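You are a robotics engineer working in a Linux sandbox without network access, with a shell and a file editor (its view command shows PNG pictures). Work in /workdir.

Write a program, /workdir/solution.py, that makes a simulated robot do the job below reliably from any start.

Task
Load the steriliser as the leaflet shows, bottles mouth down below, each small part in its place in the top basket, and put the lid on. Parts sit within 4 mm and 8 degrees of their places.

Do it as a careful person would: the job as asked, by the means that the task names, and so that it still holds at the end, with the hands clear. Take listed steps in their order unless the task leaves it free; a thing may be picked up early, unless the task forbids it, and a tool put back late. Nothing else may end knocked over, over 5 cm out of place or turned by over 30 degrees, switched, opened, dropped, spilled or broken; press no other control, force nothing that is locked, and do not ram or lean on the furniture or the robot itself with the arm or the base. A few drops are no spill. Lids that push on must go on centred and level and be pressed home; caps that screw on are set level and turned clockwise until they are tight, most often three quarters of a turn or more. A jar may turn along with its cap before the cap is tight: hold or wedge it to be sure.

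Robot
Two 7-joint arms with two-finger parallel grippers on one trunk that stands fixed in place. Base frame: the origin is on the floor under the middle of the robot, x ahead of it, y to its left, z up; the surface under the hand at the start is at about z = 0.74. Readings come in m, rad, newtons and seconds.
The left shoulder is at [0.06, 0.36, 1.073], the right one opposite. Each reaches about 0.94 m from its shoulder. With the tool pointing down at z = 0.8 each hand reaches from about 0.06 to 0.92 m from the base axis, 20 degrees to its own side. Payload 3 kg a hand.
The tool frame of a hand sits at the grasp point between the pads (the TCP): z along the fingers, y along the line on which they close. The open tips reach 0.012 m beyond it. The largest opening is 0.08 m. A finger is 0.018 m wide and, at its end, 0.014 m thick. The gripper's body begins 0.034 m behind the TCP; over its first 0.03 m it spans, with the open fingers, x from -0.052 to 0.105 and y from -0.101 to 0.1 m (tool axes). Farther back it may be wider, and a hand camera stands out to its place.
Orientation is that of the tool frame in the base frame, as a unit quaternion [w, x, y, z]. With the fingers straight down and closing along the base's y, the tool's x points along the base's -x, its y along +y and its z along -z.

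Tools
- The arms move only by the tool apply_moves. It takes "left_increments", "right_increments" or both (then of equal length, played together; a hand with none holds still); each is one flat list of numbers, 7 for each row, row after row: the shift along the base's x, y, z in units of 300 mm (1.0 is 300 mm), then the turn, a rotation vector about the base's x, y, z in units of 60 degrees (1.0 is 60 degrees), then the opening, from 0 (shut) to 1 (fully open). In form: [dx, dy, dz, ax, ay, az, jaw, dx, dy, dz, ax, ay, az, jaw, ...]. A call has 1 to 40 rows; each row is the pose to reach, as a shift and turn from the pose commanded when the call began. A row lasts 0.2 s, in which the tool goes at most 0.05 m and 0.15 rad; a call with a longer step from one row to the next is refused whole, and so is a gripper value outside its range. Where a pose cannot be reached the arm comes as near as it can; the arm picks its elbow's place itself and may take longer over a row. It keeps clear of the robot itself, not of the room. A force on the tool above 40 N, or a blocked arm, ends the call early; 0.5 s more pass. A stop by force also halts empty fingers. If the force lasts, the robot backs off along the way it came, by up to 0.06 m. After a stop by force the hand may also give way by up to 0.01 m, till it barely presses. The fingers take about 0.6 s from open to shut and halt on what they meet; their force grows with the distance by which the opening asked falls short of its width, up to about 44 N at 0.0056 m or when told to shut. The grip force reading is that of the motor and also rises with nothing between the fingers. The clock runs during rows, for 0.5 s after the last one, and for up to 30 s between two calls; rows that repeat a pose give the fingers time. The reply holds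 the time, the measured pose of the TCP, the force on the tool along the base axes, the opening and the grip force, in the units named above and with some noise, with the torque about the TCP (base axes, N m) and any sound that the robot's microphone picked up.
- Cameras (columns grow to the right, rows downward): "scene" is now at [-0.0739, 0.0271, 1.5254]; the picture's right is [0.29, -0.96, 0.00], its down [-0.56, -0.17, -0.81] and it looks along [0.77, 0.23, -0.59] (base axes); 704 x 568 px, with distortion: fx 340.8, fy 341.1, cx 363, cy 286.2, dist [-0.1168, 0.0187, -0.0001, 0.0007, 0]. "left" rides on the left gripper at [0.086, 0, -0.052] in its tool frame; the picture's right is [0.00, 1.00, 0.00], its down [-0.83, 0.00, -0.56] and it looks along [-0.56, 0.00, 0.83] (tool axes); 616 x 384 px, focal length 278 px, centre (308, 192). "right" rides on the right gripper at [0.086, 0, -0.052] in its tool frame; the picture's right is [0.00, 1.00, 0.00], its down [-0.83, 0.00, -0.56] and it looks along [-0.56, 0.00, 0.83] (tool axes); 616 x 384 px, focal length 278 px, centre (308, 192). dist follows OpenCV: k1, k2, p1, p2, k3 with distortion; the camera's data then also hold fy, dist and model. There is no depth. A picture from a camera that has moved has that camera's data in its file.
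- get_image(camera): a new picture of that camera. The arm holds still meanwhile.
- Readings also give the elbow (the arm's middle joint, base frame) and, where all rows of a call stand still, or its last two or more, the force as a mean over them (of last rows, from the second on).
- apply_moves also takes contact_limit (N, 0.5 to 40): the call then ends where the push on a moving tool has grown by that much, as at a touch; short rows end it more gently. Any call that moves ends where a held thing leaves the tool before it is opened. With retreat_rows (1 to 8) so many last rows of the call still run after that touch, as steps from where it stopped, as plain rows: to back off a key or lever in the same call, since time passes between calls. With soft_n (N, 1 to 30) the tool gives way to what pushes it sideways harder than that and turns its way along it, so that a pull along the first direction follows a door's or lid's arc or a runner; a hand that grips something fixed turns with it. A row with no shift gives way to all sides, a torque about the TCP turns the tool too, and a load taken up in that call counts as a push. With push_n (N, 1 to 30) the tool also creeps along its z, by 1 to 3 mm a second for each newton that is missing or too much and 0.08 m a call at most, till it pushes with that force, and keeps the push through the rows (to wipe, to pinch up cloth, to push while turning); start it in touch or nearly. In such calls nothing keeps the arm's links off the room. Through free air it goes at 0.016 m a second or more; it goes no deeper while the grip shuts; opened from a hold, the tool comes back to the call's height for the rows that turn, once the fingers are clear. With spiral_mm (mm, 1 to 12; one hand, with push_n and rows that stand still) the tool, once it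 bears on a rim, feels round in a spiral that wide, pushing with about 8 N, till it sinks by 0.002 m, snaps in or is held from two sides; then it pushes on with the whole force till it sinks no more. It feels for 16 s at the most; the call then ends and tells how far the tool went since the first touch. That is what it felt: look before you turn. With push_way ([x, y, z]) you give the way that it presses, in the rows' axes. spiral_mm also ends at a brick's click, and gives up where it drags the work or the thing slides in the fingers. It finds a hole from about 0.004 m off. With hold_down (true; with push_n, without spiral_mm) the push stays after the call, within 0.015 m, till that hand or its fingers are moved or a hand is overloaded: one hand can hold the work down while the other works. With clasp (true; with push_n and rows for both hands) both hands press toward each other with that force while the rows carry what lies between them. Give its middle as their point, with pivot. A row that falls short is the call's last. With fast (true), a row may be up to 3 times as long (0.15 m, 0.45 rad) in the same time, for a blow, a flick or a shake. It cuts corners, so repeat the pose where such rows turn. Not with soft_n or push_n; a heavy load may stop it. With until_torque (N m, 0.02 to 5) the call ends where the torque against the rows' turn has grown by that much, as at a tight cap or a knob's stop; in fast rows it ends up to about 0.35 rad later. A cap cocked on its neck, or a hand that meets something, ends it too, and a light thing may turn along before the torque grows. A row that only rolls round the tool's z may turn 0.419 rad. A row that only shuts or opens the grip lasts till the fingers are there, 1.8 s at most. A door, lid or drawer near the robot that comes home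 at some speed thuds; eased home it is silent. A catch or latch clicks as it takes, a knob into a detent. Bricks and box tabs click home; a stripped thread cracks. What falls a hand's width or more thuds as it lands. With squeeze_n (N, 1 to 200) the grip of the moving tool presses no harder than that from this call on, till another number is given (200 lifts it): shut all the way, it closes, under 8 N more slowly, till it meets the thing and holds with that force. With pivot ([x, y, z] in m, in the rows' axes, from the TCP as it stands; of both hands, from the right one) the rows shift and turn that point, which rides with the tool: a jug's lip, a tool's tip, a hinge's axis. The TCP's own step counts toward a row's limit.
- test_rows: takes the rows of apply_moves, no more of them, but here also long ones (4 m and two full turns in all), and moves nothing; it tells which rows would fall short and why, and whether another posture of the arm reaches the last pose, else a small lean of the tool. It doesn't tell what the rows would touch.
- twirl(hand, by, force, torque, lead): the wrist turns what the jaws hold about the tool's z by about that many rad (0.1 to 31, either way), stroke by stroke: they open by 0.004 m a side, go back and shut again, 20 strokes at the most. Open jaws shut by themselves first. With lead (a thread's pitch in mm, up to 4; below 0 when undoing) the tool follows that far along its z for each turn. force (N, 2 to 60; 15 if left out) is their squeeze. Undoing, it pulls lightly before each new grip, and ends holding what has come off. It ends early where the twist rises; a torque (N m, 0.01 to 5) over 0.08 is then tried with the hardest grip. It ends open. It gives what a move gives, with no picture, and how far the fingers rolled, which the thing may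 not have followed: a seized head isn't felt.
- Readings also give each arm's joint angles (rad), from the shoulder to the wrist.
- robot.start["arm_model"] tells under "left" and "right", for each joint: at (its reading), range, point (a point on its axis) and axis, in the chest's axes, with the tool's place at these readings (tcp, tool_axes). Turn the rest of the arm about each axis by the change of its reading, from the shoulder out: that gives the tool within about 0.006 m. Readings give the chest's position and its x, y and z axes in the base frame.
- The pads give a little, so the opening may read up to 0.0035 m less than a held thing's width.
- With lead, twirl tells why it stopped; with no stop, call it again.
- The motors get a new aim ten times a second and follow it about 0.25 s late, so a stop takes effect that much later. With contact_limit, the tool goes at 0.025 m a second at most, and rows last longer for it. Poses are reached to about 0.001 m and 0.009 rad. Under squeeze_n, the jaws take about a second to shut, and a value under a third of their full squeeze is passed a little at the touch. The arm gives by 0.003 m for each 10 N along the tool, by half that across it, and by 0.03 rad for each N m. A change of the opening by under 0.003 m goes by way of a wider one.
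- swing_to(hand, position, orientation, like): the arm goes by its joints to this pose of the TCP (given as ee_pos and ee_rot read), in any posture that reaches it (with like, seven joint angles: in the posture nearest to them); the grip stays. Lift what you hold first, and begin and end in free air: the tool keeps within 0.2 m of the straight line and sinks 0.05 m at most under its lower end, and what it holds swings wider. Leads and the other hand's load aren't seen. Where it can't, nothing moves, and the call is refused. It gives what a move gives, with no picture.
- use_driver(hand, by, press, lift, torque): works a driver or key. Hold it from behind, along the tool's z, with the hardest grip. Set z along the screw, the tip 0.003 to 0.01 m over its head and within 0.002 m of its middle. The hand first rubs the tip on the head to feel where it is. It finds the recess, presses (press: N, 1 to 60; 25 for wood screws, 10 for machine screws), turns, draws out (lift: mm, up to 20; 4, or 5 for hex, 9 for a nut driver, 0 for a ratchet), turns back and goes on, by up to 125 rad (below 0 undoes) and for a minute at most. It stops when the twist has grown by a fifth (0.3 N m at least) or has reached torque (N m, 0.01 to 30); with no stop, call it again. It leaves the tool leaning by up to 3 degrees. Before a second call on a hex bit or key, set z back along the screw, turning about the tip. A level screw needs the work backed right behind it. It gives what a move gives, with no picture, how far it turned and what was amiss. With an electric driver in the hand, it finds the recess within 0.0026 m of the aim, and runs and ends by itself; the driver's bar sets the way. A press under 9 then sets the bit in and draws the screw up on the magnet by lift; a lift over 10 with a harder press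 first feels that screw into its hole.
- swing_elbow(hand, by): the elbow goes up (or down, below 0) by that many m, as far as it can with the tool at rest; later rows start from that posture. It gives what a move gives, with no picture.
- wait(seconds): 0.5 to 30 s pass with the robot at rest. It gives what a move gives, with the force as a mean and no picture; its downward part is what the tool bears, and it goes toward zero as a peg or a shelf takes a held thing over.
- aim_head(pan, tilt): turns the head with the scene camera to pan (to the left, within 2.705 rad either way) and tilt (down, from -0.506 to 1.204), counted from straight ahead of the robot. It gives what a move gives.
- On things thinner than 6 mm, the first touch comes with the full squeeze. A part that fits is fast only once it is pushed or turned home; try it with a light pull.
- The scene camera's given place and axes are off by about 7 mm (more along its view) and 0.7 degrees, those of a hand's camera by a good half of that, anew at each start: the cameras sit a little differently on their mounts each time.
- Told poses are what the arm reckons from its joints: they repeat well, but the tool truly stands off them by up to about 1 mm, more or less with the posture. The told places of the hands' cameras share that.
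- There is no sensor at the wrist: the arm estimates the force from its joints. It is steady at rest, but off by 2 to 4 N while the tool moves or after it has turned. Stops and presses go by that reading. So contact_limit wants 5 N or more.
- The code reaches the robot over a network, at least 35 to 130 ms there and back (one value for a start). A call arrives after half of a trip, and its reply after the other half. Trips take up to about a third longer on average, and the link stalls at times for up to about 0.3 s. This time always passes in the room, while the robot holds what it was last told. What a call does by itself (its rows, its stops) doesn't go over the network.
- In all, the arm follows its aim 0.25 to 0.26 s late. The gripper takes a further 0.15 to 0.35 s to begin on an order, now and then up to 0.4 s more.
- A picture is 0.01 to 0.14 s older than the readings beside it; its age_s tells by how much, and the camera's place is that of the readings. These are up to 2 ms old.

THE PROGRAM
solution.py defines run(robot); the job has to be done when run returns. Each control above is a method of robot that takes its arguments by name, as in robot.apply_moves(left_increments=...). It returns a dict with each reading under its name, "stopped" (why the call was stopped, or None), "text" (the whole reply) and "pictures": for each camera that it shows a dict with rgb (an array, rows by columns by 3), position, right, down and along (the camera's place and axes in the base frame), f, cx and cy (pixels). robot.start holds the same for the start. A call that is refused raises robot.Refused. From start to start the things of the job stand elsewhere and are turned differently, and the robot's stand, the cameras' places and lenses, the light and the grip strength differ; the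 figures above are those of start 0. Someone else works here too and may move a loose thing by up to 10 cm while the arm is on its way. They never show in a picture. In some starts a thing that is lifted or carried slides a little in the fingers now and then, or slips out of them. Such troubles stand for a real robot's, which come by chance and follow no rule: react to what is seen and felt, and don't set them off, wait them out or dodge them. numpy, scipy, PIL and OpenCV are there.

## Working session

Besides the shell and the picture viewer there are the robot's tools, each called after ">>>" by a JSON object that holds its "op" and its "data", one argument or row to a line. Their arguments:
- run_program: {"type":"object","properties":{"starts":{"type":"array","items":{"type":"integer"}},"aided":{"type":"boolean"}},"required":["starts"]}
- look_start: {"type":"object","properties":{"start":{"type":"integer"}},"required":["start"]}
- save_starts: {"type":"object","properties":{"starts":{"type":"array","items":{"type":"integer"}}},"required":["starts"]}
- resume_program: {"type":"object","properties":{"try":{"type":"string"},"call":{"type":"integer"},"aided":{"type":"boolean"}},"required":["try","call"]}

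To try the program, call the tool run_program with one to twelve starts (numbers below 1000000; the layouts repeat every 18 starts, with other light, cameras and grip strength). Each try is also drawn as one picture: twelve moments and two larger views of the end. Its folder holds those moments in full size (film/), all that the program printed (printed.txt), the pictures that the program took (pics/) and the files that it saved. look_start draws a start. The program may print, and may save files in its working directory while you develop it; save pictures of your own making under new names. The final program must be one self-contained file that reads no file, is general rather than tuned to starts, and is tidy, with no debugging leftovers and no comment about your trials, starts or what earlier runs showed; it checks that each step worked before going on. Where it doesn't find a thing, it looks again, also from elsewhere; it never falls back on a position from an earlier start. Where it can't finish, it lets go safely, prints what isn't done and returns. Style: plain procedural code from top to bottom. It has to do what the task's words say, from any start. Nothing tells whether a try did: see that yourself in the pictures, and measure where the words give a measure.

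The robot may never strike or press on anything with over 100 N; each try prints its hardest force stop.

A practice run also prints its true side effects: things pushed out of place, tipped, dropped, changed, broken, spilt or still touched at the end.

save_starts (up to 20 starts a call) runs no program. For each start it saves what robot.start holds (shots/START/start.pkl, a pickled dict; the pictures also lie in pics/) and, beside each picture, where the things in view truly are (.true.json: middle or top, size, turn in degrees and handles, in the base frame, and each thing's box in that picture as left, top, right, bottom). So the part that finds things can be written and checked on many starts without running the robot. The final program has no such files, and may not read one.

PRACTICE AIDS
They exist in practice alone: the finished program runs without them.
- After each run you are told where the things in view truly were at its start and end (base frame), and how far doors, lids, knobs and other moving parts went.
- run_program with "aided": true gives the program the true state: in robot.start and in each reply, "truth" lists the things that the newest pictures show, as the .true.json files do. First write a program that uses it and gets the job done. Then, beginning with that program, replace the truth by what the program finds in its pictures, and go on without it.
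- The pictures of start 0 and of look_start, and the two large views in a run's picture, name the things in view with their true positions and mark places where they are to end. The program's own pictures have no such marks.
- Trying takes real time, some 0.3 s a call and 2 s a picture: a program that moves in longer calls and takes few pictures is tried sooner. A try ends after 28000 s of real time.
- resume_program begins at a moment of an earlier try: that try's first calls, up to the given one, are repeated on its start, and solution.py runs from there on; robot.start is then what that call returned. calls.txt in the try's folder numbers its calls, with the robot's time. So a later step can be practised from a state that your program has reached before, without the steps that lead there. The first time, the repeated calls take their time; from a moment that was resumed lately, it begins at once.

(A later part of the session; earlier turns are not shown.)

>>> {"op": "run_program", "data": {
  "starts": [200,201,202,203,204,205,206,207,208,209,210,211]
}}

```text
start 200: the program ran to its end; ended at 637 s after 275 calls; force stops 0; side effects: none; picture: runs/021_start200/film.png
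truly, at the start (base frame, m): steriliser base middle [0.68, 0.123, 0.818], turned -107.0 degrees; washed bottle middle [0.857, -0.158, 0.794], turned -90.0 degrees; washed hood middle [0.793, -0.158, 0.765], turned -90.0 degrees; washed ring middle [0.729, -0.158, 0.754], turned -90.0 degrees; latex teat middle [0.665, -0.158, 0.763], turned -90.0 degrees; washed bottle middle [0.857, -0.23, 0.794], turned -90.0 degrees; washed hood middle [0.793, -0.23, 0.765], turned -90.0 degrees; washed ring middle [0.729, -0.23, 0.754], turned -90.0 degrees; latex teat middle [0.665, -0.23, 0.763], turned -90.0 degrees; washed bottle middle [0.858, -0.302, 0.794], turned -90.0 degrees; washed hood middle [0.794, -0.302, 0.765], turned -90.0 degrees; washed ring middle [0.73, -0.302, 0.754], turned -90.0 degrees; latex teat middle [0.666, -0.302, 0.763], turned -90.0 degrees; washed bottle middle [0.858, -0.374, 0.794], turned -90.0 degrees; washed hood middle [0.794, -0.374, 0.765], turned -90.0 degrees; washed ring middle [0.73, -0.374, 0.754], turned -90.0 degrees
truly, at the end (base frame, m): steriliser base middle [0.68, 0.123, 0.818], turned -107.0 degrees; washed bottle middle [0.621, 0.065, 0.836], turned -107.0 degrees; washed hood middle [0.657, 0.238, 0.915], turned -27.0 degrees; washed ring middle [0.666, 0.074, 0.904], turned -87.0 degrees; latex teat middle [0.641, 0.19, 0.913], turned -47.0 degrees; washed bottle middle [0.698, 0.042, 0.836], turned -87.0 degrees; washed hood middle [0.702, 0.007, 0.915], turned -77.0 degrees; washed ring middle [0.735, 0.107, 0.904], turned -64.0 degrees; latex teat middle [0.718, 0.056, 0.913], turned -67.0 degrees; washed hood middle [0.596, 0.039, 0.915], turned -97.0 degrees; washed ring middle [0.627, 0.138, 0.904],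 turned -88.0 degrees; latex teat middle [0.612, 0.088, 0.913], turned -107.0 degrees; washed hood middle [0.763, 0.207, 0.915], turned -142.0 degrees; washed ring middle [0.695, 0.173, 0.904], turned -77.0 degrees; latex teat middle [0.748, 0.157, 0.913], turned 23.0 degrees; dummy middle [0.649, 0.023, 0.916], turned -107.0 degrees
The steriliser is loaded and its lid is on.

start 201: the program ran to its end; ended at 606 s after 258 calls; force stops 0; side effects: none; picture: runs/021_start201/film.png
truly, at the start (base frame, m): steriliser base middle [0.617, 0.031, 0.818], turned -87.0 degrees; washed bottle middle [0.828, -0.212, 0.794], turned -90.0 degrees; washed hood middle [0.764, -0.212, 0.765], turned -90.0 degrees; washed ring middle [0.7, -0.212, 0.754], turned -90.0 degrees; latex teat middle [0.636, -0.212, 0.763], turned -90.0 degrees; washed bottle middle [0.828, -0.284, 0.794], turned -90.0 degrees; washed hood middle [0.764, -0.284, 0.765], turned -90.0 degrees; washed ring middle [0.7, -0.284, 0.754], turned -90.0 degrees; latex teat middle [0.636, -0.284, 0.763], turned -90.0 degrees; washed bottle middle [0.828, -0.356, 0.794], turned -90.0 degrees; washed hood middle [0.764, -0.356, 0.765], turned -90.0 degrees; washed ring middle [0.7, -0.356, 0.754], turned -90.0 degrees; latex teat middle [0.636, -0.356, 0.763], turned -90.0 degrees; washed bottle middle [0.828, -0.428, 0.794], turned -90.0 degrees; washed hood middle [0.764, -0.428, 0.765], turned -90.0 degrees; washed ring middle [0.7, -0.428, 0.754], turned -90.0 degrees
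truly, at the end (base frame, m): steriliser base middle [0.617, 0.031, 0.818], turned -87.0 degrees; washed bottle middle [0.581, -0.043, 0.836], turned -101.0 degrees; washed hood middle [0.565, -0.076, 0.915], turned -98.0 degrees; washed ring middle [0.561, 0.029, 0.904], turned -127.0 degrees; latex teat middle [0.564, -0.023, 0.913], turned -127.0 degrees; washed bottle middle [0.661, -0.039, 0.836], turned -87.0 degrees; washed hood middle [0.677, -0.069, 0.915], turned -97.0 degrees; washed ring middle [0.614, 0.084, 0.904], turned -77.0 degrees; latex teat middle [0.557, 0.081, 0.913], turned -87.0 degrees; washed bottle middle [0.653, 0.106, 0.836], turned -87.0 degrees; washed hood middle [0.555, 0.133, 0.915], turned -87.0 degrees; washed ring middle [0.672, 0.034, 0.904], turned -87.0 degrees; latex teat middle [0.676, -0.017, 0.913], turned -97.0 degrees; washed bottle middle [0.573, 0.101, 0.836], turned -87.0 degrees; washed hood middle [0.666, 0.138, 0.915], turned -87.0 degrees; washed ring middle [0.619, -0.02, 0.904], turned -77.0 degrees
The steriliser is loaded and its lid is on.

start 202: the program ran to its end; ended at 609 s after 262 calls; force stops 0; side effects: none; picture: runs/021_start202/film.png
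truly, at the start (base frame, m): steriliser base middle [0.634, 0.019, 0.818], turned -107.0 degrees; washed bottle middle [0.828, -0.212, 0.794], turned -90.0 degrees; washed hood middle [0.764, -0.212, 0.765], turned -90.0 degrees; washed ring middle [0.7, -0.212, 0.754], turned -90.0 degrees; latex teat middle [0.636, -0.212, 0.763], turned -90.0 degrees; washed bottle middle [0.828, -0.284, 0.794], turned -90.0 degrees; washed hood middle [0.764, -0.284, 0.765], turned -90.0 degrees; washed ring middle [0.7, -0.284, 0.754], turned -90.0 degrees; latex teat middle [0.636, -0.284, 0.763], turned -90.0 degrees; washed bottle middle [0.828, -0.356, 0.794], turned -90.0 degrees; washed hood middle [0.764, -0.356, 0.765], turned -90.0 degrees; washed ring middle [0.7, -0.356, 0.754], turned -90.0 degrees; latex teat middle [0.636, -0.356, 0.763], turned -90.0 degrees; washed bottle middle [0.828, -0.428, 0.794], turned -90.0 degrees; washed hood middle [0.764, -0.428, 0.765], turned -90.0 degrees; washed ring middle [0.7, -0.428, 0.754], turned -90.0 degrees
truly, at the end (base frame, m): steriliser base middle [0.634, 0.019, 0.818], turned -107.0 degrees; washed bottle middle [0.575, -0.04, 0.836], turned -97.0 degrees; washed hood middle [0.55, -0.066, 0.915], turned -87.0 degrees; washed ring middle [0.618, -0.03, 0.904], turned -115.0 degrees; latex teat middle [0.595, 0.084, 0.913], turned -86.0 degrees; washed bottle middle [0.651, -0.061, 0.836], turned -107.0 degrees; washed hood middle [0.658, -0.098, 0.915], turned -87.0 degrees; washed ring middle [0.688, 0.002, 0.904], turned -97.0 degrees; latex teat middle [0.672, -0.047, 0.913], turned -77.0 degrees; washed hood middle [0.61, 0.134, 0.915], turned -87.0 degrees; washed ring middle [0.649, 0.068, 0.904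], turned -87.0 degrees; latex teat middle [0.566, -0.016, 0.913], turned -108.0 degrees; washed hood middle [0.718, 0.102, 0.915], turned -97.0 degrees; washed ring middle [0.582, 0.034, 0.904], turned -127.0 degrees; latex teat middle [0.703, 0.052, 0.913], turned -96.0 degrees; dummy middle [0.604, -0.082, 0.916], turned -107.0 degrees
The steriliser is loaded and its lid is on.

start 203: the program ran to its end; ended at 586 s after 258 calls; force stops 0; side effects: none; picture: runs/021_start203/film.png
truly, at the start (base frame, m): steriliser base middle [0.661, 0.076, 0.818], turned -99.0 degrees; washed bottle middle [0.858, -0.162, 0.794], turned -91.0 degrees; washed hood middle [0.794, -0.161, 0.765], turned -91.0 degrees; washed ring middle [0.73, -0.159, 0.754], turned -91.0 degrees; latex teat middle [0.666, -0.158, 0.763], turned -91.0 degrees; washed bottle middle [0.857, -0.234, 0.794], turned -91.0 degrees; washed hood middle [0.793, -0.233, 0.765], turned -91.0 degrees; washed ring middle [0.729, -0.231, 0.754], turned -91.0 degrees; latex teat middle [0.665, -0.23, 0.763], turned -91.0 degrees; washed bottle middle [0.855, -0.306, 0.794], turned -91.0 degrees; washed hood middle [0.791, -0.304, 0.765], turned -91.0 degrees; washed ring middle [0.727, -0.303, 0.754], turned -91.0 degrees; latex teat middle [0.663, -0.302, 0.763], turned -91.0 degrees; washed bottle middle [0.854, -0.378, 0.794], turned -91.0 degrees; washed hood middle [0.79, -0.376, 0.765], turned -91.0 degrees; washed ring middle [0.726, -0.375, 0.754], turned -91.0 degrees
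truly, at the end (base frame, m): steriliser base middle [0.661, 0.076, 0.818], turned -99.0 degrees; washed bottle middle [0.612, 0.011, 0.836], turned -89.0 degrees; washed hood middle [0.59, -0.018, 0.915], turned -79.0 degrees; washed ring middle [0.609, 0.084, 0.904], turned -121.0 degrees; latex teat middle [0.615, 0.137, 0.913], turned -89.0 degrees; washed bottle middle [0.69, -0.002, 0.836], turned -90.0 degrees; washed hood middle [0.733, 0.17, 0.915], turned -19.0 degrees; washed ring middle [0.67, 0.128, 0.904], turned -79.0 degrees; latex teat middle [0.71, 0.015, 0.913], turned -89.0 degrees; washed hood middle [0.623, 0.188, 0.915], turned -59.0 degrees; washed ring middle [0.718, 0.067, 0.904], turned -89.0 degrees; latex teat middle [0.599, 0.033, 0.913], turned -90.0 degrees; washed hood middle [0.701, -0.036, 0.915], turned -89.0 degrees; washed ring middle [0.655, 0.025, 0.904], turned -79.0 degrees; latex teat middle [0.725, 0.118, 0.913], turned -118.0 degrees; dummy middle [0.645, -0.026, 0.916], turned -99.0 degrees
The steriliser is loaded and its lid is on.

start 204: the program ran to its end; ended at 607 s after 258 calls; force stops 0; side effects: none; picture: runs/021_start204/film.png
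truly, at the start (base frame, m): steriliser base middle [0.656, 0.088, 0.818], turned -85.0 degrees; washed bottle middle [0.864, -0.162, 0.794], turned -90.0 degrees; washed hood middle [0.8, -0.162, 0.765], turned -90.0 degrees; washed ring middle [0.736, -0.162, 0.754], turned -90.0 degrees; latex teat middle [0.672, -0.162, 0.763], turned -90.0 degrees; washed bottle middle [0.864, -0.234, 0.794], turned -90.0 degrees; washed hood middle [0.8, -0.234, 0.765], turned -90.0 degrees; washed ring middle [0.736, -0.234, 0.754], turned -90.0 degrees; latex teat middle [0.672, -0.234, 0.763], turned -90.0 degrees; washed bottle middle [0.864, -0.306, 0.794], turned -90.0 degrees; washed hood middle [0.8, -0.306, 0.765], turned -90.0 degrees; washed ring middle [0.736, -0.306, 0.754], turned -90.0 degrees; latex teat middle [0.672, -0.306, 0.763], turned -90.0 degrees; washed bottle middle [0.864, -0.378, 0.794], turned -90.0 degrees; washed hood middle [0.8, -0.378, 0.765], turned -90.0 degrees; washed ring middle [0.736, -0.378, 0.754], turned -90.0 degrees
truly, at the end (base frame, m): steriliser base middle [0.656, 0.088, 0.818], turned -85.0 degrees; washed bottle middle [0.623, 0.013, 0.836], turned -95.0 degrees; washed hood middle [0.703, 0.198, 0.915], turned -25.0 degrees; washed ring middle [0.661, 0.037, 0.904], turned -85.0 degrees; latex teat middle [0.605, 0.032, 0.913], turned -95.0 degrees; washed bottle middle [0.702, 0.02, 0.836], turned -125.0 degrees; washed hood middle [0.61, -0.02, 0.915], turned -86.0 degrees; washed ring middle [0.651, 0.141, 0.904], turned -65.0 degrees; latex teat middle [0.707, 0.145, 0.913], turned -5.0 degrees; washed hood middle [0.721, -0.01, 0.915], turned -95.0 degrees; washed ring middle [0.713, 0.094, 0.904], turned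 -85.0 degrees; latex teat middle [0.595, 0.136, 0.913], turned -95.0 degrees; washed hood middle [0.592, 0.186, 0.915], turned -95.0 degrees; washed ring middle [0.6, 0.083, 0.904], turned 25.0 degrees; latex teat middle [0.717, 0.042, 0.913], turned -95.0 degrees; dummy middle [0.665, -0.015, 0.916], turned -85.0 degrees
The steriliser is loaded and its lid is on.

start 205: the program ran to its end; ended at 577 s after 257 calls; force stops 0; side effects: none; picture: runs/021_start205/film.png
truly, at the start (base frame, m): steriliser base middle [0.612, 0.062, 0.818], turned -106.0 degrees; washed bottle middle [0.83, -0.208, 0.794], turned -89.0 degrees; washed hood middle [0.766, -0.209, 0.765], turned -89.0 degrees; washed ring middle [0.702, -0.21, 0.754], turned -89.0 degrees; latex teat middle [0.638, -0.211, 0.763], turned -89.0 degrees; washed bottle middle [0.831, -0.28, 0.794], turned -89.0 degrees; washed hood middle [0.767, -0.281, 0.765], turned -89.0 degrees; washed ring middle [0.703, -0.282, 0.754], turned -89.0 degrees; latex teat middle [0.639, -0.283, 0.763], turned -89.0 degrees; washed bottle middle [0.832, -0.352, 0.794], turned -89.0 degrees; washed hood middle [0.768, -0.353, 0.765], turned -89.0 degrees; washed ring middle [0.704, -0.354, 0.754], turned -89.0 degrees; latex teat middle [0.64, -0.355, 0.763], turned -89.0 degrees; washed bottle middle [0.833, -0.424, 0.794], turned -89.0 degrees; washed hood middle [0.769, -0.425, 0.765], turned -89.0 degrees; washed ring middle [0.705, -0.426, 0.754], turned -89.0 degrees
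truly, at the end (base frame, m): steriliser base middle [0.612, 0.062, 0.818], turned -106.0 degrees; washed bottle middle [0.555, 0.003, 0.836], turned -95.0 degrees; washed hood middle [0.587, 0.176, 0.915], turned -96.0 degrees; washed ring middle [0.599, 0.012, 0.904], turned -95.0 degrees; latex teat middle [0.682, 0.097, 0.913], turned -96.0 degrees; washed hood middle [0.532, -0.025, 0.915], turned -85.0 degrees; washed ring middle [0.668, 0.046, 0.904], turned -94.0 degrees; latex teat middle [0.545, 0.026, 0.913], turned -96.0 degrees; washed hood middle [0.639, -0.053, 0.915], turned -85.0 degrees; washed ring middle [0.627, 0.112, 0.904], turned -86.0 degrees; latex teat middle [0.653, -0.004, 0.913], turned -96.0 degrees; washed bottle middle [0.632, -0.019, 0.836], turned -85.0 degrees; washed hood middle [0.695, 0.146, 0.915], turned -95.0 degrees; washed ring middle [0.56, 0.075, 0.904], turned -128.0 degrees; latex teat middle [0.572, 0.127, 0.913], turned -85.0 degrees; dummy middle [0.64, 0.161, 0.916], turned -105.0 degrees
The steriliser is loaded and its lid is on.

start 206: the program ran to its end; ended at 589 s after 257 calls; force stops 0; side effects: none; picture: runs/021_start206/film.png
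truly, at the start (base frame, m): steriliser base middle [0.627, 0.048, 0.818], turned -111.0 degrees; washed bottle middle [0.828, -0.212, 0.794], turned -90.0 degrees; washed hood middle [0.764, -0.212, 0.765], turned -90.0 degrees; washed ring middle [0.7, -0.212, 0.754], turned -90.0 degrees; latex teat middle [0.636, -0.212, 0.763], turned -90.0 degrees; washed bottle middle [0.828, -0.284, 0.794], turned -90.0 degrees; washed hood middle [0.764, -0.284, 0.765], turned -90.0 degrees; washed ring middle [0.7, -0.284, 0.754], turned -90.0 degrees; latex teat middle [0.636, -0.284, 0.763], turned -90.0 degrees; washed bottle middle [0.828, -0.356, 0.794], turned -90.0 degrees; washed hood middle [0.764, -0.356, 0.765], turned -90.0 degrees; washed ring middle [0.7, -0.356, 0.754], turned -90.0 degrees; latex teat middle [0.636, -0.356, 0.763], turned -90.0 degrees; washed bottle middle [0.828, -0.428, 0.794], turned -90.0 degrees; washed hood middle [0.764, -0.428, 0.765], turned -90.0 degrees; washed ring middle [0.7, -0.428, 0.754], turned -90.0 degrees
truly, at the end (base frame, m): steriliser base middle [0.627, 0.048, 0.818], turned -111.0 degrees; washed bottle middle [0.565, -0.006, 0.836], turned -82.0 degrees; washed hood middle [0.537, -0.03, 0.915], turned -71.0 degrees; washed ring middle [0.608, -0.002, 0.904], turned -82.0 degrees; latex teat middle [0.557, 0.019, 0.913], turned -111.0 degrees; washed bottle middle [0.639, -0.035, 0.836], turned -91.0 degrees; washed hood middle [0.642, -0.069, 0.915], turned -91.0 degrees; washed ring middle [0.68, 0.027, 0.904], turned -91.0 degrees; latex teat middle [0.661, -0.02, 0.913], turned -91.0 degrees; washed bottle middle [0.616, 0.129, 0.836], turned -111.0 degrees; washed hood middle [0.61, 0.163, 0.915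], turned -91.0 degrees; washed ring middle [0.645, 0.096, 0.904], turned -91.0 degrees; latex teat middle [0.593, 0.117, 0.913], turned -90.0 degrees; washed bottle middle [0.691, 0.101, 0.836], turned -91.0 degrees; washed hood middle [0.716, 0.125, 0.915], turned -91.0 degrees; washed ring middle [0.574, 0.068, 0.904], turned -131.0 degrees
The steriliser is loaded and its lid is on.

start 207: the program ran to its end; ended at 594 s after 257 calls; force stops 0; side effects: none; picture: runs/021_start207/film.png
truly, at the start (base frame, m): steriliser base middle [0.634, 0.096, 0.818], turned -83.0 degrees; washed bottle middle [0.828, -0.212, 0.794], turned -90.0 degrees; washed hood middle [0.764, -0.212, 0.765], turned -90.0 degrees; washed ring middle [0.7, -0.212, 0.754], turned -90.0 degrees; latex teat middle [0.636, -0.212, 0.763], turned -90.0 degrees; washed bottle middle [0.828, -0.284, 0.794], turned -90.0 degrees; washed hood middle [0.764, -0.284, 0.765], turned -90.0 degrees; washed ring middle [0.7, -0.284, 0.754], turned -90.0 degrees; latex teat middle [0.636, -0.284, 0.763], turned -90.0 degrees; washed bottle middle [0.828, -0.356, 0.794], turned -90.0 degrees; washed hood middle [0.764, -0.356, 0.765], turned -90.0 degrees; washed ring middle [0.7, -0.356, 0.754], turned -90.0 degrees; latex teat middle [0.636, -0.356, 0.763], turned -90.0 degrees; washed bottle middle [0.828, -0.428, 0.794], turned -90.0 degrees; washed hood middle [0.764, -0.428, 0.765], turned -90.0 degrees; washed ring middle [0.7, -0.428, 0.754], turned -90.0 degrees
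truly, at the end (base frame, m): steriliser base middle [0.634, 0.096, 0.818], turned -83.0 degrees; washed bottle middle [0.603, 0.021, 0.836], turned -94.0 degrees; washed hood middle [0.677, 0.206, 0.915], turned -10.0 degrees; washed ring middle [0.642, 0.045, 0.904], turned -74.0 degrees; latex teat middle [0.697, 0.052, 0.913], turned -84.0 degrees; washed bottle middle [0.683, 0.03, 0.836], turned -93.0 degrees; washed hood middle [0.591, -0.013, 0.915], turned -93.0 degrees; washed ring middle [0.629, 0.147, 0.904], turned -73.0 degrees; latex teat middle [0.586, 0.038, 0.913], turned -91.0 degrees; washed hood middle [0.702, 0.0, 0.915], turned -94.0 degrees; washed ring middle [0.691, 0.103, 0.904], turned -83.0 degrees; latex teat middle [0.573, 0.142, 0.913], turned -93.0 degrees; washed bottle middle [0.587, 0.163, 0.836], turned -94.0 degrees; washed hood middle [0.568, 0.193, 0.915], turned -94.0 degrees; washed ring middle [0.58, 0.09, 0.904], turned -113.0 degrees; dummy middle [0.647, -0.007, 0.916], turned -84.0 degrees
The steriliser is loaded and its lid is on.

start 208: the program ran to its end; ended at 594 s after 259 calls; force stops 0; side effects: none; picture: runs/021_start208/film.png
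truly, at the start (base frame, m): steriliser base middle [0.654, 0.097, 0.818], turned -100.0 degrees; washed bottle middle [0.862, -0.159, 0.794], turned -89.0 degrees; washed hood middle [0.798, -0.161, 0.765], turned -89.0 degrees; washed ring middle [0.734, -0.162, 0.754], turned -89.0 degrees; latex teat middle [0.67, -0.163, 0.763], turned -89.0 degrees; washed bottle middle [0.863, -0.231, 0.794], turned -89.0 degrees; washed hood middle [0.799, -0.233, 0.765], turned -89.0 degrees; washed ring middle [0.735, -0.234, 0.754], turned -89.0 degrees; latex teat middle [0.671, -0.235, 0.763], turned -89.0 degrees; washed bottle middle [0.864, -0.303, 0.794], turned -89.0 degrees; washed hood middle [0.8, -0.305, 0.765], turned -89.0 degrees; washed ring middle [0.736, -0.306, 0.754], turned -89.0 degrees; latex teat middle [0.672, -0.307, 0.763], turned -89.0 degrees; washed bottle middle [0.866, -0.375, 0.794], turned -89.0 degrees; washed hood middle [0.802, -0.377, 0.765], turned -89.0 degrees; washed ring middle [0.738, -0.378, 0.754], turned -89.0 degrees
truly, at the end (base frame, m): steriliser base middle [0.654, 0.097, 0.818], turned -100.0 degrees; washed bottle middle [0.602, 0.032, 0.836], turned -100.0 degrees; washed hood middle [0.728, 0.189, 0.915], turned -20.0 degrees; washed ring middle [0.646, 0.045, 0.904], turned -90.0 degrees; latex teat middle [0.7, 0.035, 0.913], turned -93.0 degrees; washed bottle middle [0.681, 0.019, 0.836], turned -90.0 degrees; washed hood middle [0.617, 0.208, 0.915], turned -70.0 degrees; washed ring middle [0.71, 0.086, 0.904], turned -90.0 degrees; latex teat middle [0.718, 0.137, 0.913], turned 10.0 degrees; washed hood middle [0.58, 0.003, 0.915], turned -90.0 degrees; washed ring middle [0.663, 0.147, 0.904],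 turned -80.0 degrees; latex teat middle [0.59, 0.055, 0.913], turned -91.0 degrees; washed hood middle [0.69, -0.016, 0.915], turned -100.0 degrees; washed ring middle [0.6, 0.106, 0.904], turned -123.0 degrees; latex teat middle [0.609, 0.157, 0.913], turned -90.0 degrees; dummy middle [0.636, -0.007, 0.916], turned -100.0 degrees
The steriliser is loaded and its lid is on.

start 209: the program ran to its end; ended at 592 s after 258 calls; force stops 0; side effects: none; picture: runs/021_start209/film.png
truly, at the start (base frame, m): steriliser base middle [0.663, 0.123, 0.818], turned -107.0 degrees; washed bottle middle [0.858, -0.162, 0.794], turned -90.0 degrees; washed hood middle [0.794, -0.161, 0.765], turned -90.0 degrees; washed ring middle [0.73, -0.161, 0.754], turned -90.0 degrees; latex teat middle [0.666, -0.161, 0.763], turned -90.0 degrees; washed bottle middle [0.858, -0.234, 0.794], turned -90.0 degrees; washed hood middle [0.794, -0.233, 0.765], turned -90.0 degrees; washed ring middle [0.73, -0.233, 0.754], turned -90.0 degrees; latex teat middle [0.666, -0.233, 0.763], turned -90.0 degrees; washed bottle middle [0.858, -0.306, 0.794], turned -90.0 degrees; washed hood middle [0.794, -0.305, 0.765], turned -90.0 degrees; washed ring middle [0.73, -0.305, 0.754], turned -90.0 degrees; latex teat middle [0.666, -0.305, 0.763], turned -90.0 degrees; washed bottle middle [0.857, -0.378, 0.794], turned -90.0 degrees; washed hood middle [0.793, -0.377, 0.765], turned -90.0 degrees; washed ring middle [0.729, -0.377, 0.754], turned -90.0 degrees
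truly, at the end (base frame, m): steriliser base middle [0.663, 0.123, 0.818], turned -107.0 degrees; washed hood middle [0.639, 0.238, 0.915], turned -47.0 degrees; washed ring middle [0.648, 0.073, 0.904], turned -113.0 degrees; latex teat middle [0.595, 0.089, 0.913], turned -108.0 degrees; washed bottle middle [0.68, 0.042, 0.836], turned -107.0 degrees; washed hood middle [0.746, 0.206, 0.915], turned -8.0 degrees; washed ring middle [0.718, 0.106, 0.904], turned -97.0 degrees; latex teat middle [0.733, 0.156, 0.913], turned -28.0 degrees; washed hood middle [0.58, 0.039, 0.915], turned -87.0 degrees; washed ring middle [0.679, 0.172, 0.904], turned -68.0 degrees; latex teat middle [0.702, 0.057, 0.913], turned -96.0 degrees; washed hood middle [0.687, 0.006, 0.915], turned -96.0 degrees; washed ring middle [0.609, 0.139, 0.904], turned -77.0 degrees; latex teat middle [0.625, 0.189, 0.913], turned -116.0 degrees; dummy middle [0.632, 0.023, 0.916], turned -107.0 degrees; dummy middle [0.693, 0.222, 0.916], turned 73.0 degrees
The steriliser is loaded and its lid is on.

start 210: the program ran to its end; ended at 596 s after 260 calls; force stops 0; side effects: none; picture: runs/021_start210/film.png
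truly, at the start (base frame, m): steriliser base middle [0.635, 0.092, 0.818], turned -84.0 degrees; washed bottle middle [0.828, -0.212, 0.794], turned -90.0 degrees; washed hood middle [0.764, -0.212, 0.765], turned -90.0 degrees; washed ring middle [0.7, -0.212, 0.754], turned -90.0 degrees; latex teat middle [0.636, -0.212, 0.763], turned -90.0 degrees; washed bottle middle [0.828, -0.284, 0.794], turned -90.0 degrees; washed hood middle [0.764, -0.284, 0.765], turned -90.0 degrees; washed ring middle [0.7, -0.284, 0.754], turned -90.0 degrees; latex teat middle [0.636, -0.284, 0.763], turned -90.0 degrees; washed bottle middle [0.828, -0.356, 0.794], turned -90.0 degrees; washed hood middle [0.764, -0.356, 0.765], turned -90.0 degrees; washed ring middle [0.7, -0.356, 0.754], turned -90.0 degrees; latex teat middle [0.636, -0.356, 0.763], turned -90.0 degrees; washed bottle middle [0.828, -0.428, 0.794], turned -90.0 degrees; washed hood middle [0.764, -0.428, 0.765], turned -90.0 degrees; washed ring middle [0.7, -0.428, 0.754], turned -90.0 degrees
truly, at the end (base frame, m): steriliser base middle [0.635, 0.092, 0.818], turned -84.0 degrees; washed bottle middle [0.604, 0.016, 0.836], turned -94.0 degrees; washed hood middle [0.68, 0.201, 0.915], turned -14.0 degrees; washed ring middle [0.58, 0.086, 0.904], turned -164.0 degrees; latex teat middle [0.573, 0.138, 0.913], turned -84.0 degrees; washed bottle middle [0.683, 0.025, 0.836], turned -94.0 degrees; washed hood middle [0.59, -0.018, 0.915], turned -94.0 degrees; washed ring middle [0.63, 0.143, 0.904], turned -73.0 degrees; latex teat middle [0.697, 0.045, 0.913], turned -94.0 degrees; washed hood middle [0.701, -0.006, 0.915], turned -94.0 degrees; washed ring middle [0.691, 0.098, 0.904], turned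 -84.0 degrees; latex teat middle [0.586, 0.034, 0.913], turned -94.0 degrees; washed hood middle [0.568, 0.189, 0.915], turned -94.0 degrees; washed ring middle [0.641, 0.04, 0.904], turned -84.0 degrees; latex teat middle [0.685, 0.149, 0.913], turned -115.0 degrees; dummy middle [0.646, -0.013, 0.916], turned -84.0 degrees
The steriliser is loaded and its lid is on.

start 211: the program ran to its end; ended at 693 s after 297 calls; force stops 0; side effects: none; picture: runs/021_start211/film.png
truly, at the start (base frame, m): steriliser base middle [0.651, 0.1, 0.818], turned -112.0 degrees; washed bottle middle [0.863, -0.159, 0.794], turned -89.0 degrees; washed hood middle [0.799, -0.16, 0.765], turned -89.0 degrees; washed ring middle [0.735, -0.161, 0.754], turned -89.0 degrees; latex teat middle [0.671, -0.162, 0.763], turned -89.0 degrees; washed bottle middle [0.864, -0.231, 0.794], turned -89.0 degrees; washed hood middle [0.8, -0.232, 0.765], turned -89.0 degrees; washed ring middle [0.736, -0.233, 0.754], turned -89.0 degrees; latex teat middle [0.672, -0.234, 0.763], turned -89.0 degrees; washed bottle middle [0.865, -0.303, 0.794], turned -89.0 degrees; washed hood middle [0.801, -0.304, 0.765], turned -89.0 degrees; washed ring middle [0.737, -0.305, 0.754], turned -89.0 degrees; latex teat middle [0.673, -0.306, 0.763], turned -89.0 degrees; washed bottle middle [0.866, -0.375, 0.794], turned -89.0 degrees; washed hood middle [0.802, -0.376, 0.765], turned -89.0 degrees; washed ring middle [0.738, -0.377, 0.754], turned -89.0 degrees
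truly, at the end (base frame, m): steriliser base middle [0.651, 0.1, 0.818], turned -112.0 degrees; washed bottle middle [0.587, 0.048, 0.836], turned -92.0 degrees; washed hood middle [0.638, 0.217, 0.915], turned -62.0 degrees; washed ring middle [0.633, 0.052, 0.904], turned -96.0 degrees; latex teat middle [0.62, 0.17, 0.913], turned -82.0 degrees; washed bottle middle [0.661, 0.018, 0.836], turned -152.0 degrees; washed hood middle [0.742, 0.175, 0.915], turned -16.0 degrees; washed ring middle [0.705, 0.079, 0.904], turned -96.0 degrees; latex teat middle [0.685, 0.031, 0.913], turned -91.0 degrees; washed bottle middle [0.642, 0.182, 0.836], turned -122.0 degrees; washed hood middle [0.561, 0.024, 0.915], turned -92.0 degrees; washed ring middle [0.672, 0.149, 0.904], turned -72.0 degrees; latex teat middle [0.582, 0.073, 0.913], turned -92.0 degrees; washed hood middle [0.665, -0.017, 0.915], turned -92.0 degrees; washed ring middle [0.601, 0.121, 0.904], turned -131.0 degrees; latex teat middle [0.724, 0.127, 0.913], turned -85.0 degrees
Looking again: a bottle does not show on its seat
Looking again: a bottle does not show on its seat
Looking again: a teat is no longer where it was
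The steriliser is loaded and its lid is on.
```

```bash
cd /workdir; ls runs/021_start211 runs/021_start211/film; ls runs/021_start211/pics | tail -12; ls runs/021_start211/pics | wc -l; tail -5 runs/021_start211/calls.txt
```

```text
runs/021_start211:
calls.txt
film
film.png
pics
printed.txt
solution.py

runs/021_start211/film:
00_0s.png
01_43s.png
02_73s.png
03_110s.png
04_141s.png
05_183s.png
06_227s.png
07_297s.png
08_370s.png
09_464s.png
10_579s.png
11_693s.png
324_left.json
324_left.png
328_left.json
328_left.png
332_left.json
332_left.png
334_left.json
334_left.png
337_left.json
337_left.png
339_left.json
339_left.png
198
293 684.6 s apply_moves
294 684.7 s get_image
295 689.8 s apply_moves
296 689.9 s get_image
297 693.4 s apply_moves
```

```bash
cd /workdir && cat > dev/ends.py <<'E'
# the last two hand pictures of each try (the closing look at the loaded steriliser), side by side
import sys,glob,cv2,numpy as np
ds=sorted(glob.glob('/workdir/runs/%03d_*'%int(sys.argv[1])))[int(sys.argv[2]):int(sys.argv[3])]; tiles=[]
for d in ds:
    ps=sorted(glob.glob(d+'/pics/*.png'))[-3:]
    row=[cv2.rotate(cv2.imread(p),cv2.ROTATE_180)[20:364,88:528] for p in ps]
    cv2.putText(row[0],d.split('start')[-1],(5,22),0,0.8,(0,255,255),2); tiles.append(np.hstack(row))
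cv2.imwrite(sys.argv[4],np.vstack(tiles))
E
python3 dev/ends.py 21 0 4 /tmp/a.png; python3 dev/ends.py 21 4 8 /tmp/b.png; python3 dev/ends.py 21 8 12 /tmp/c.png
```

```text
(no output)
```

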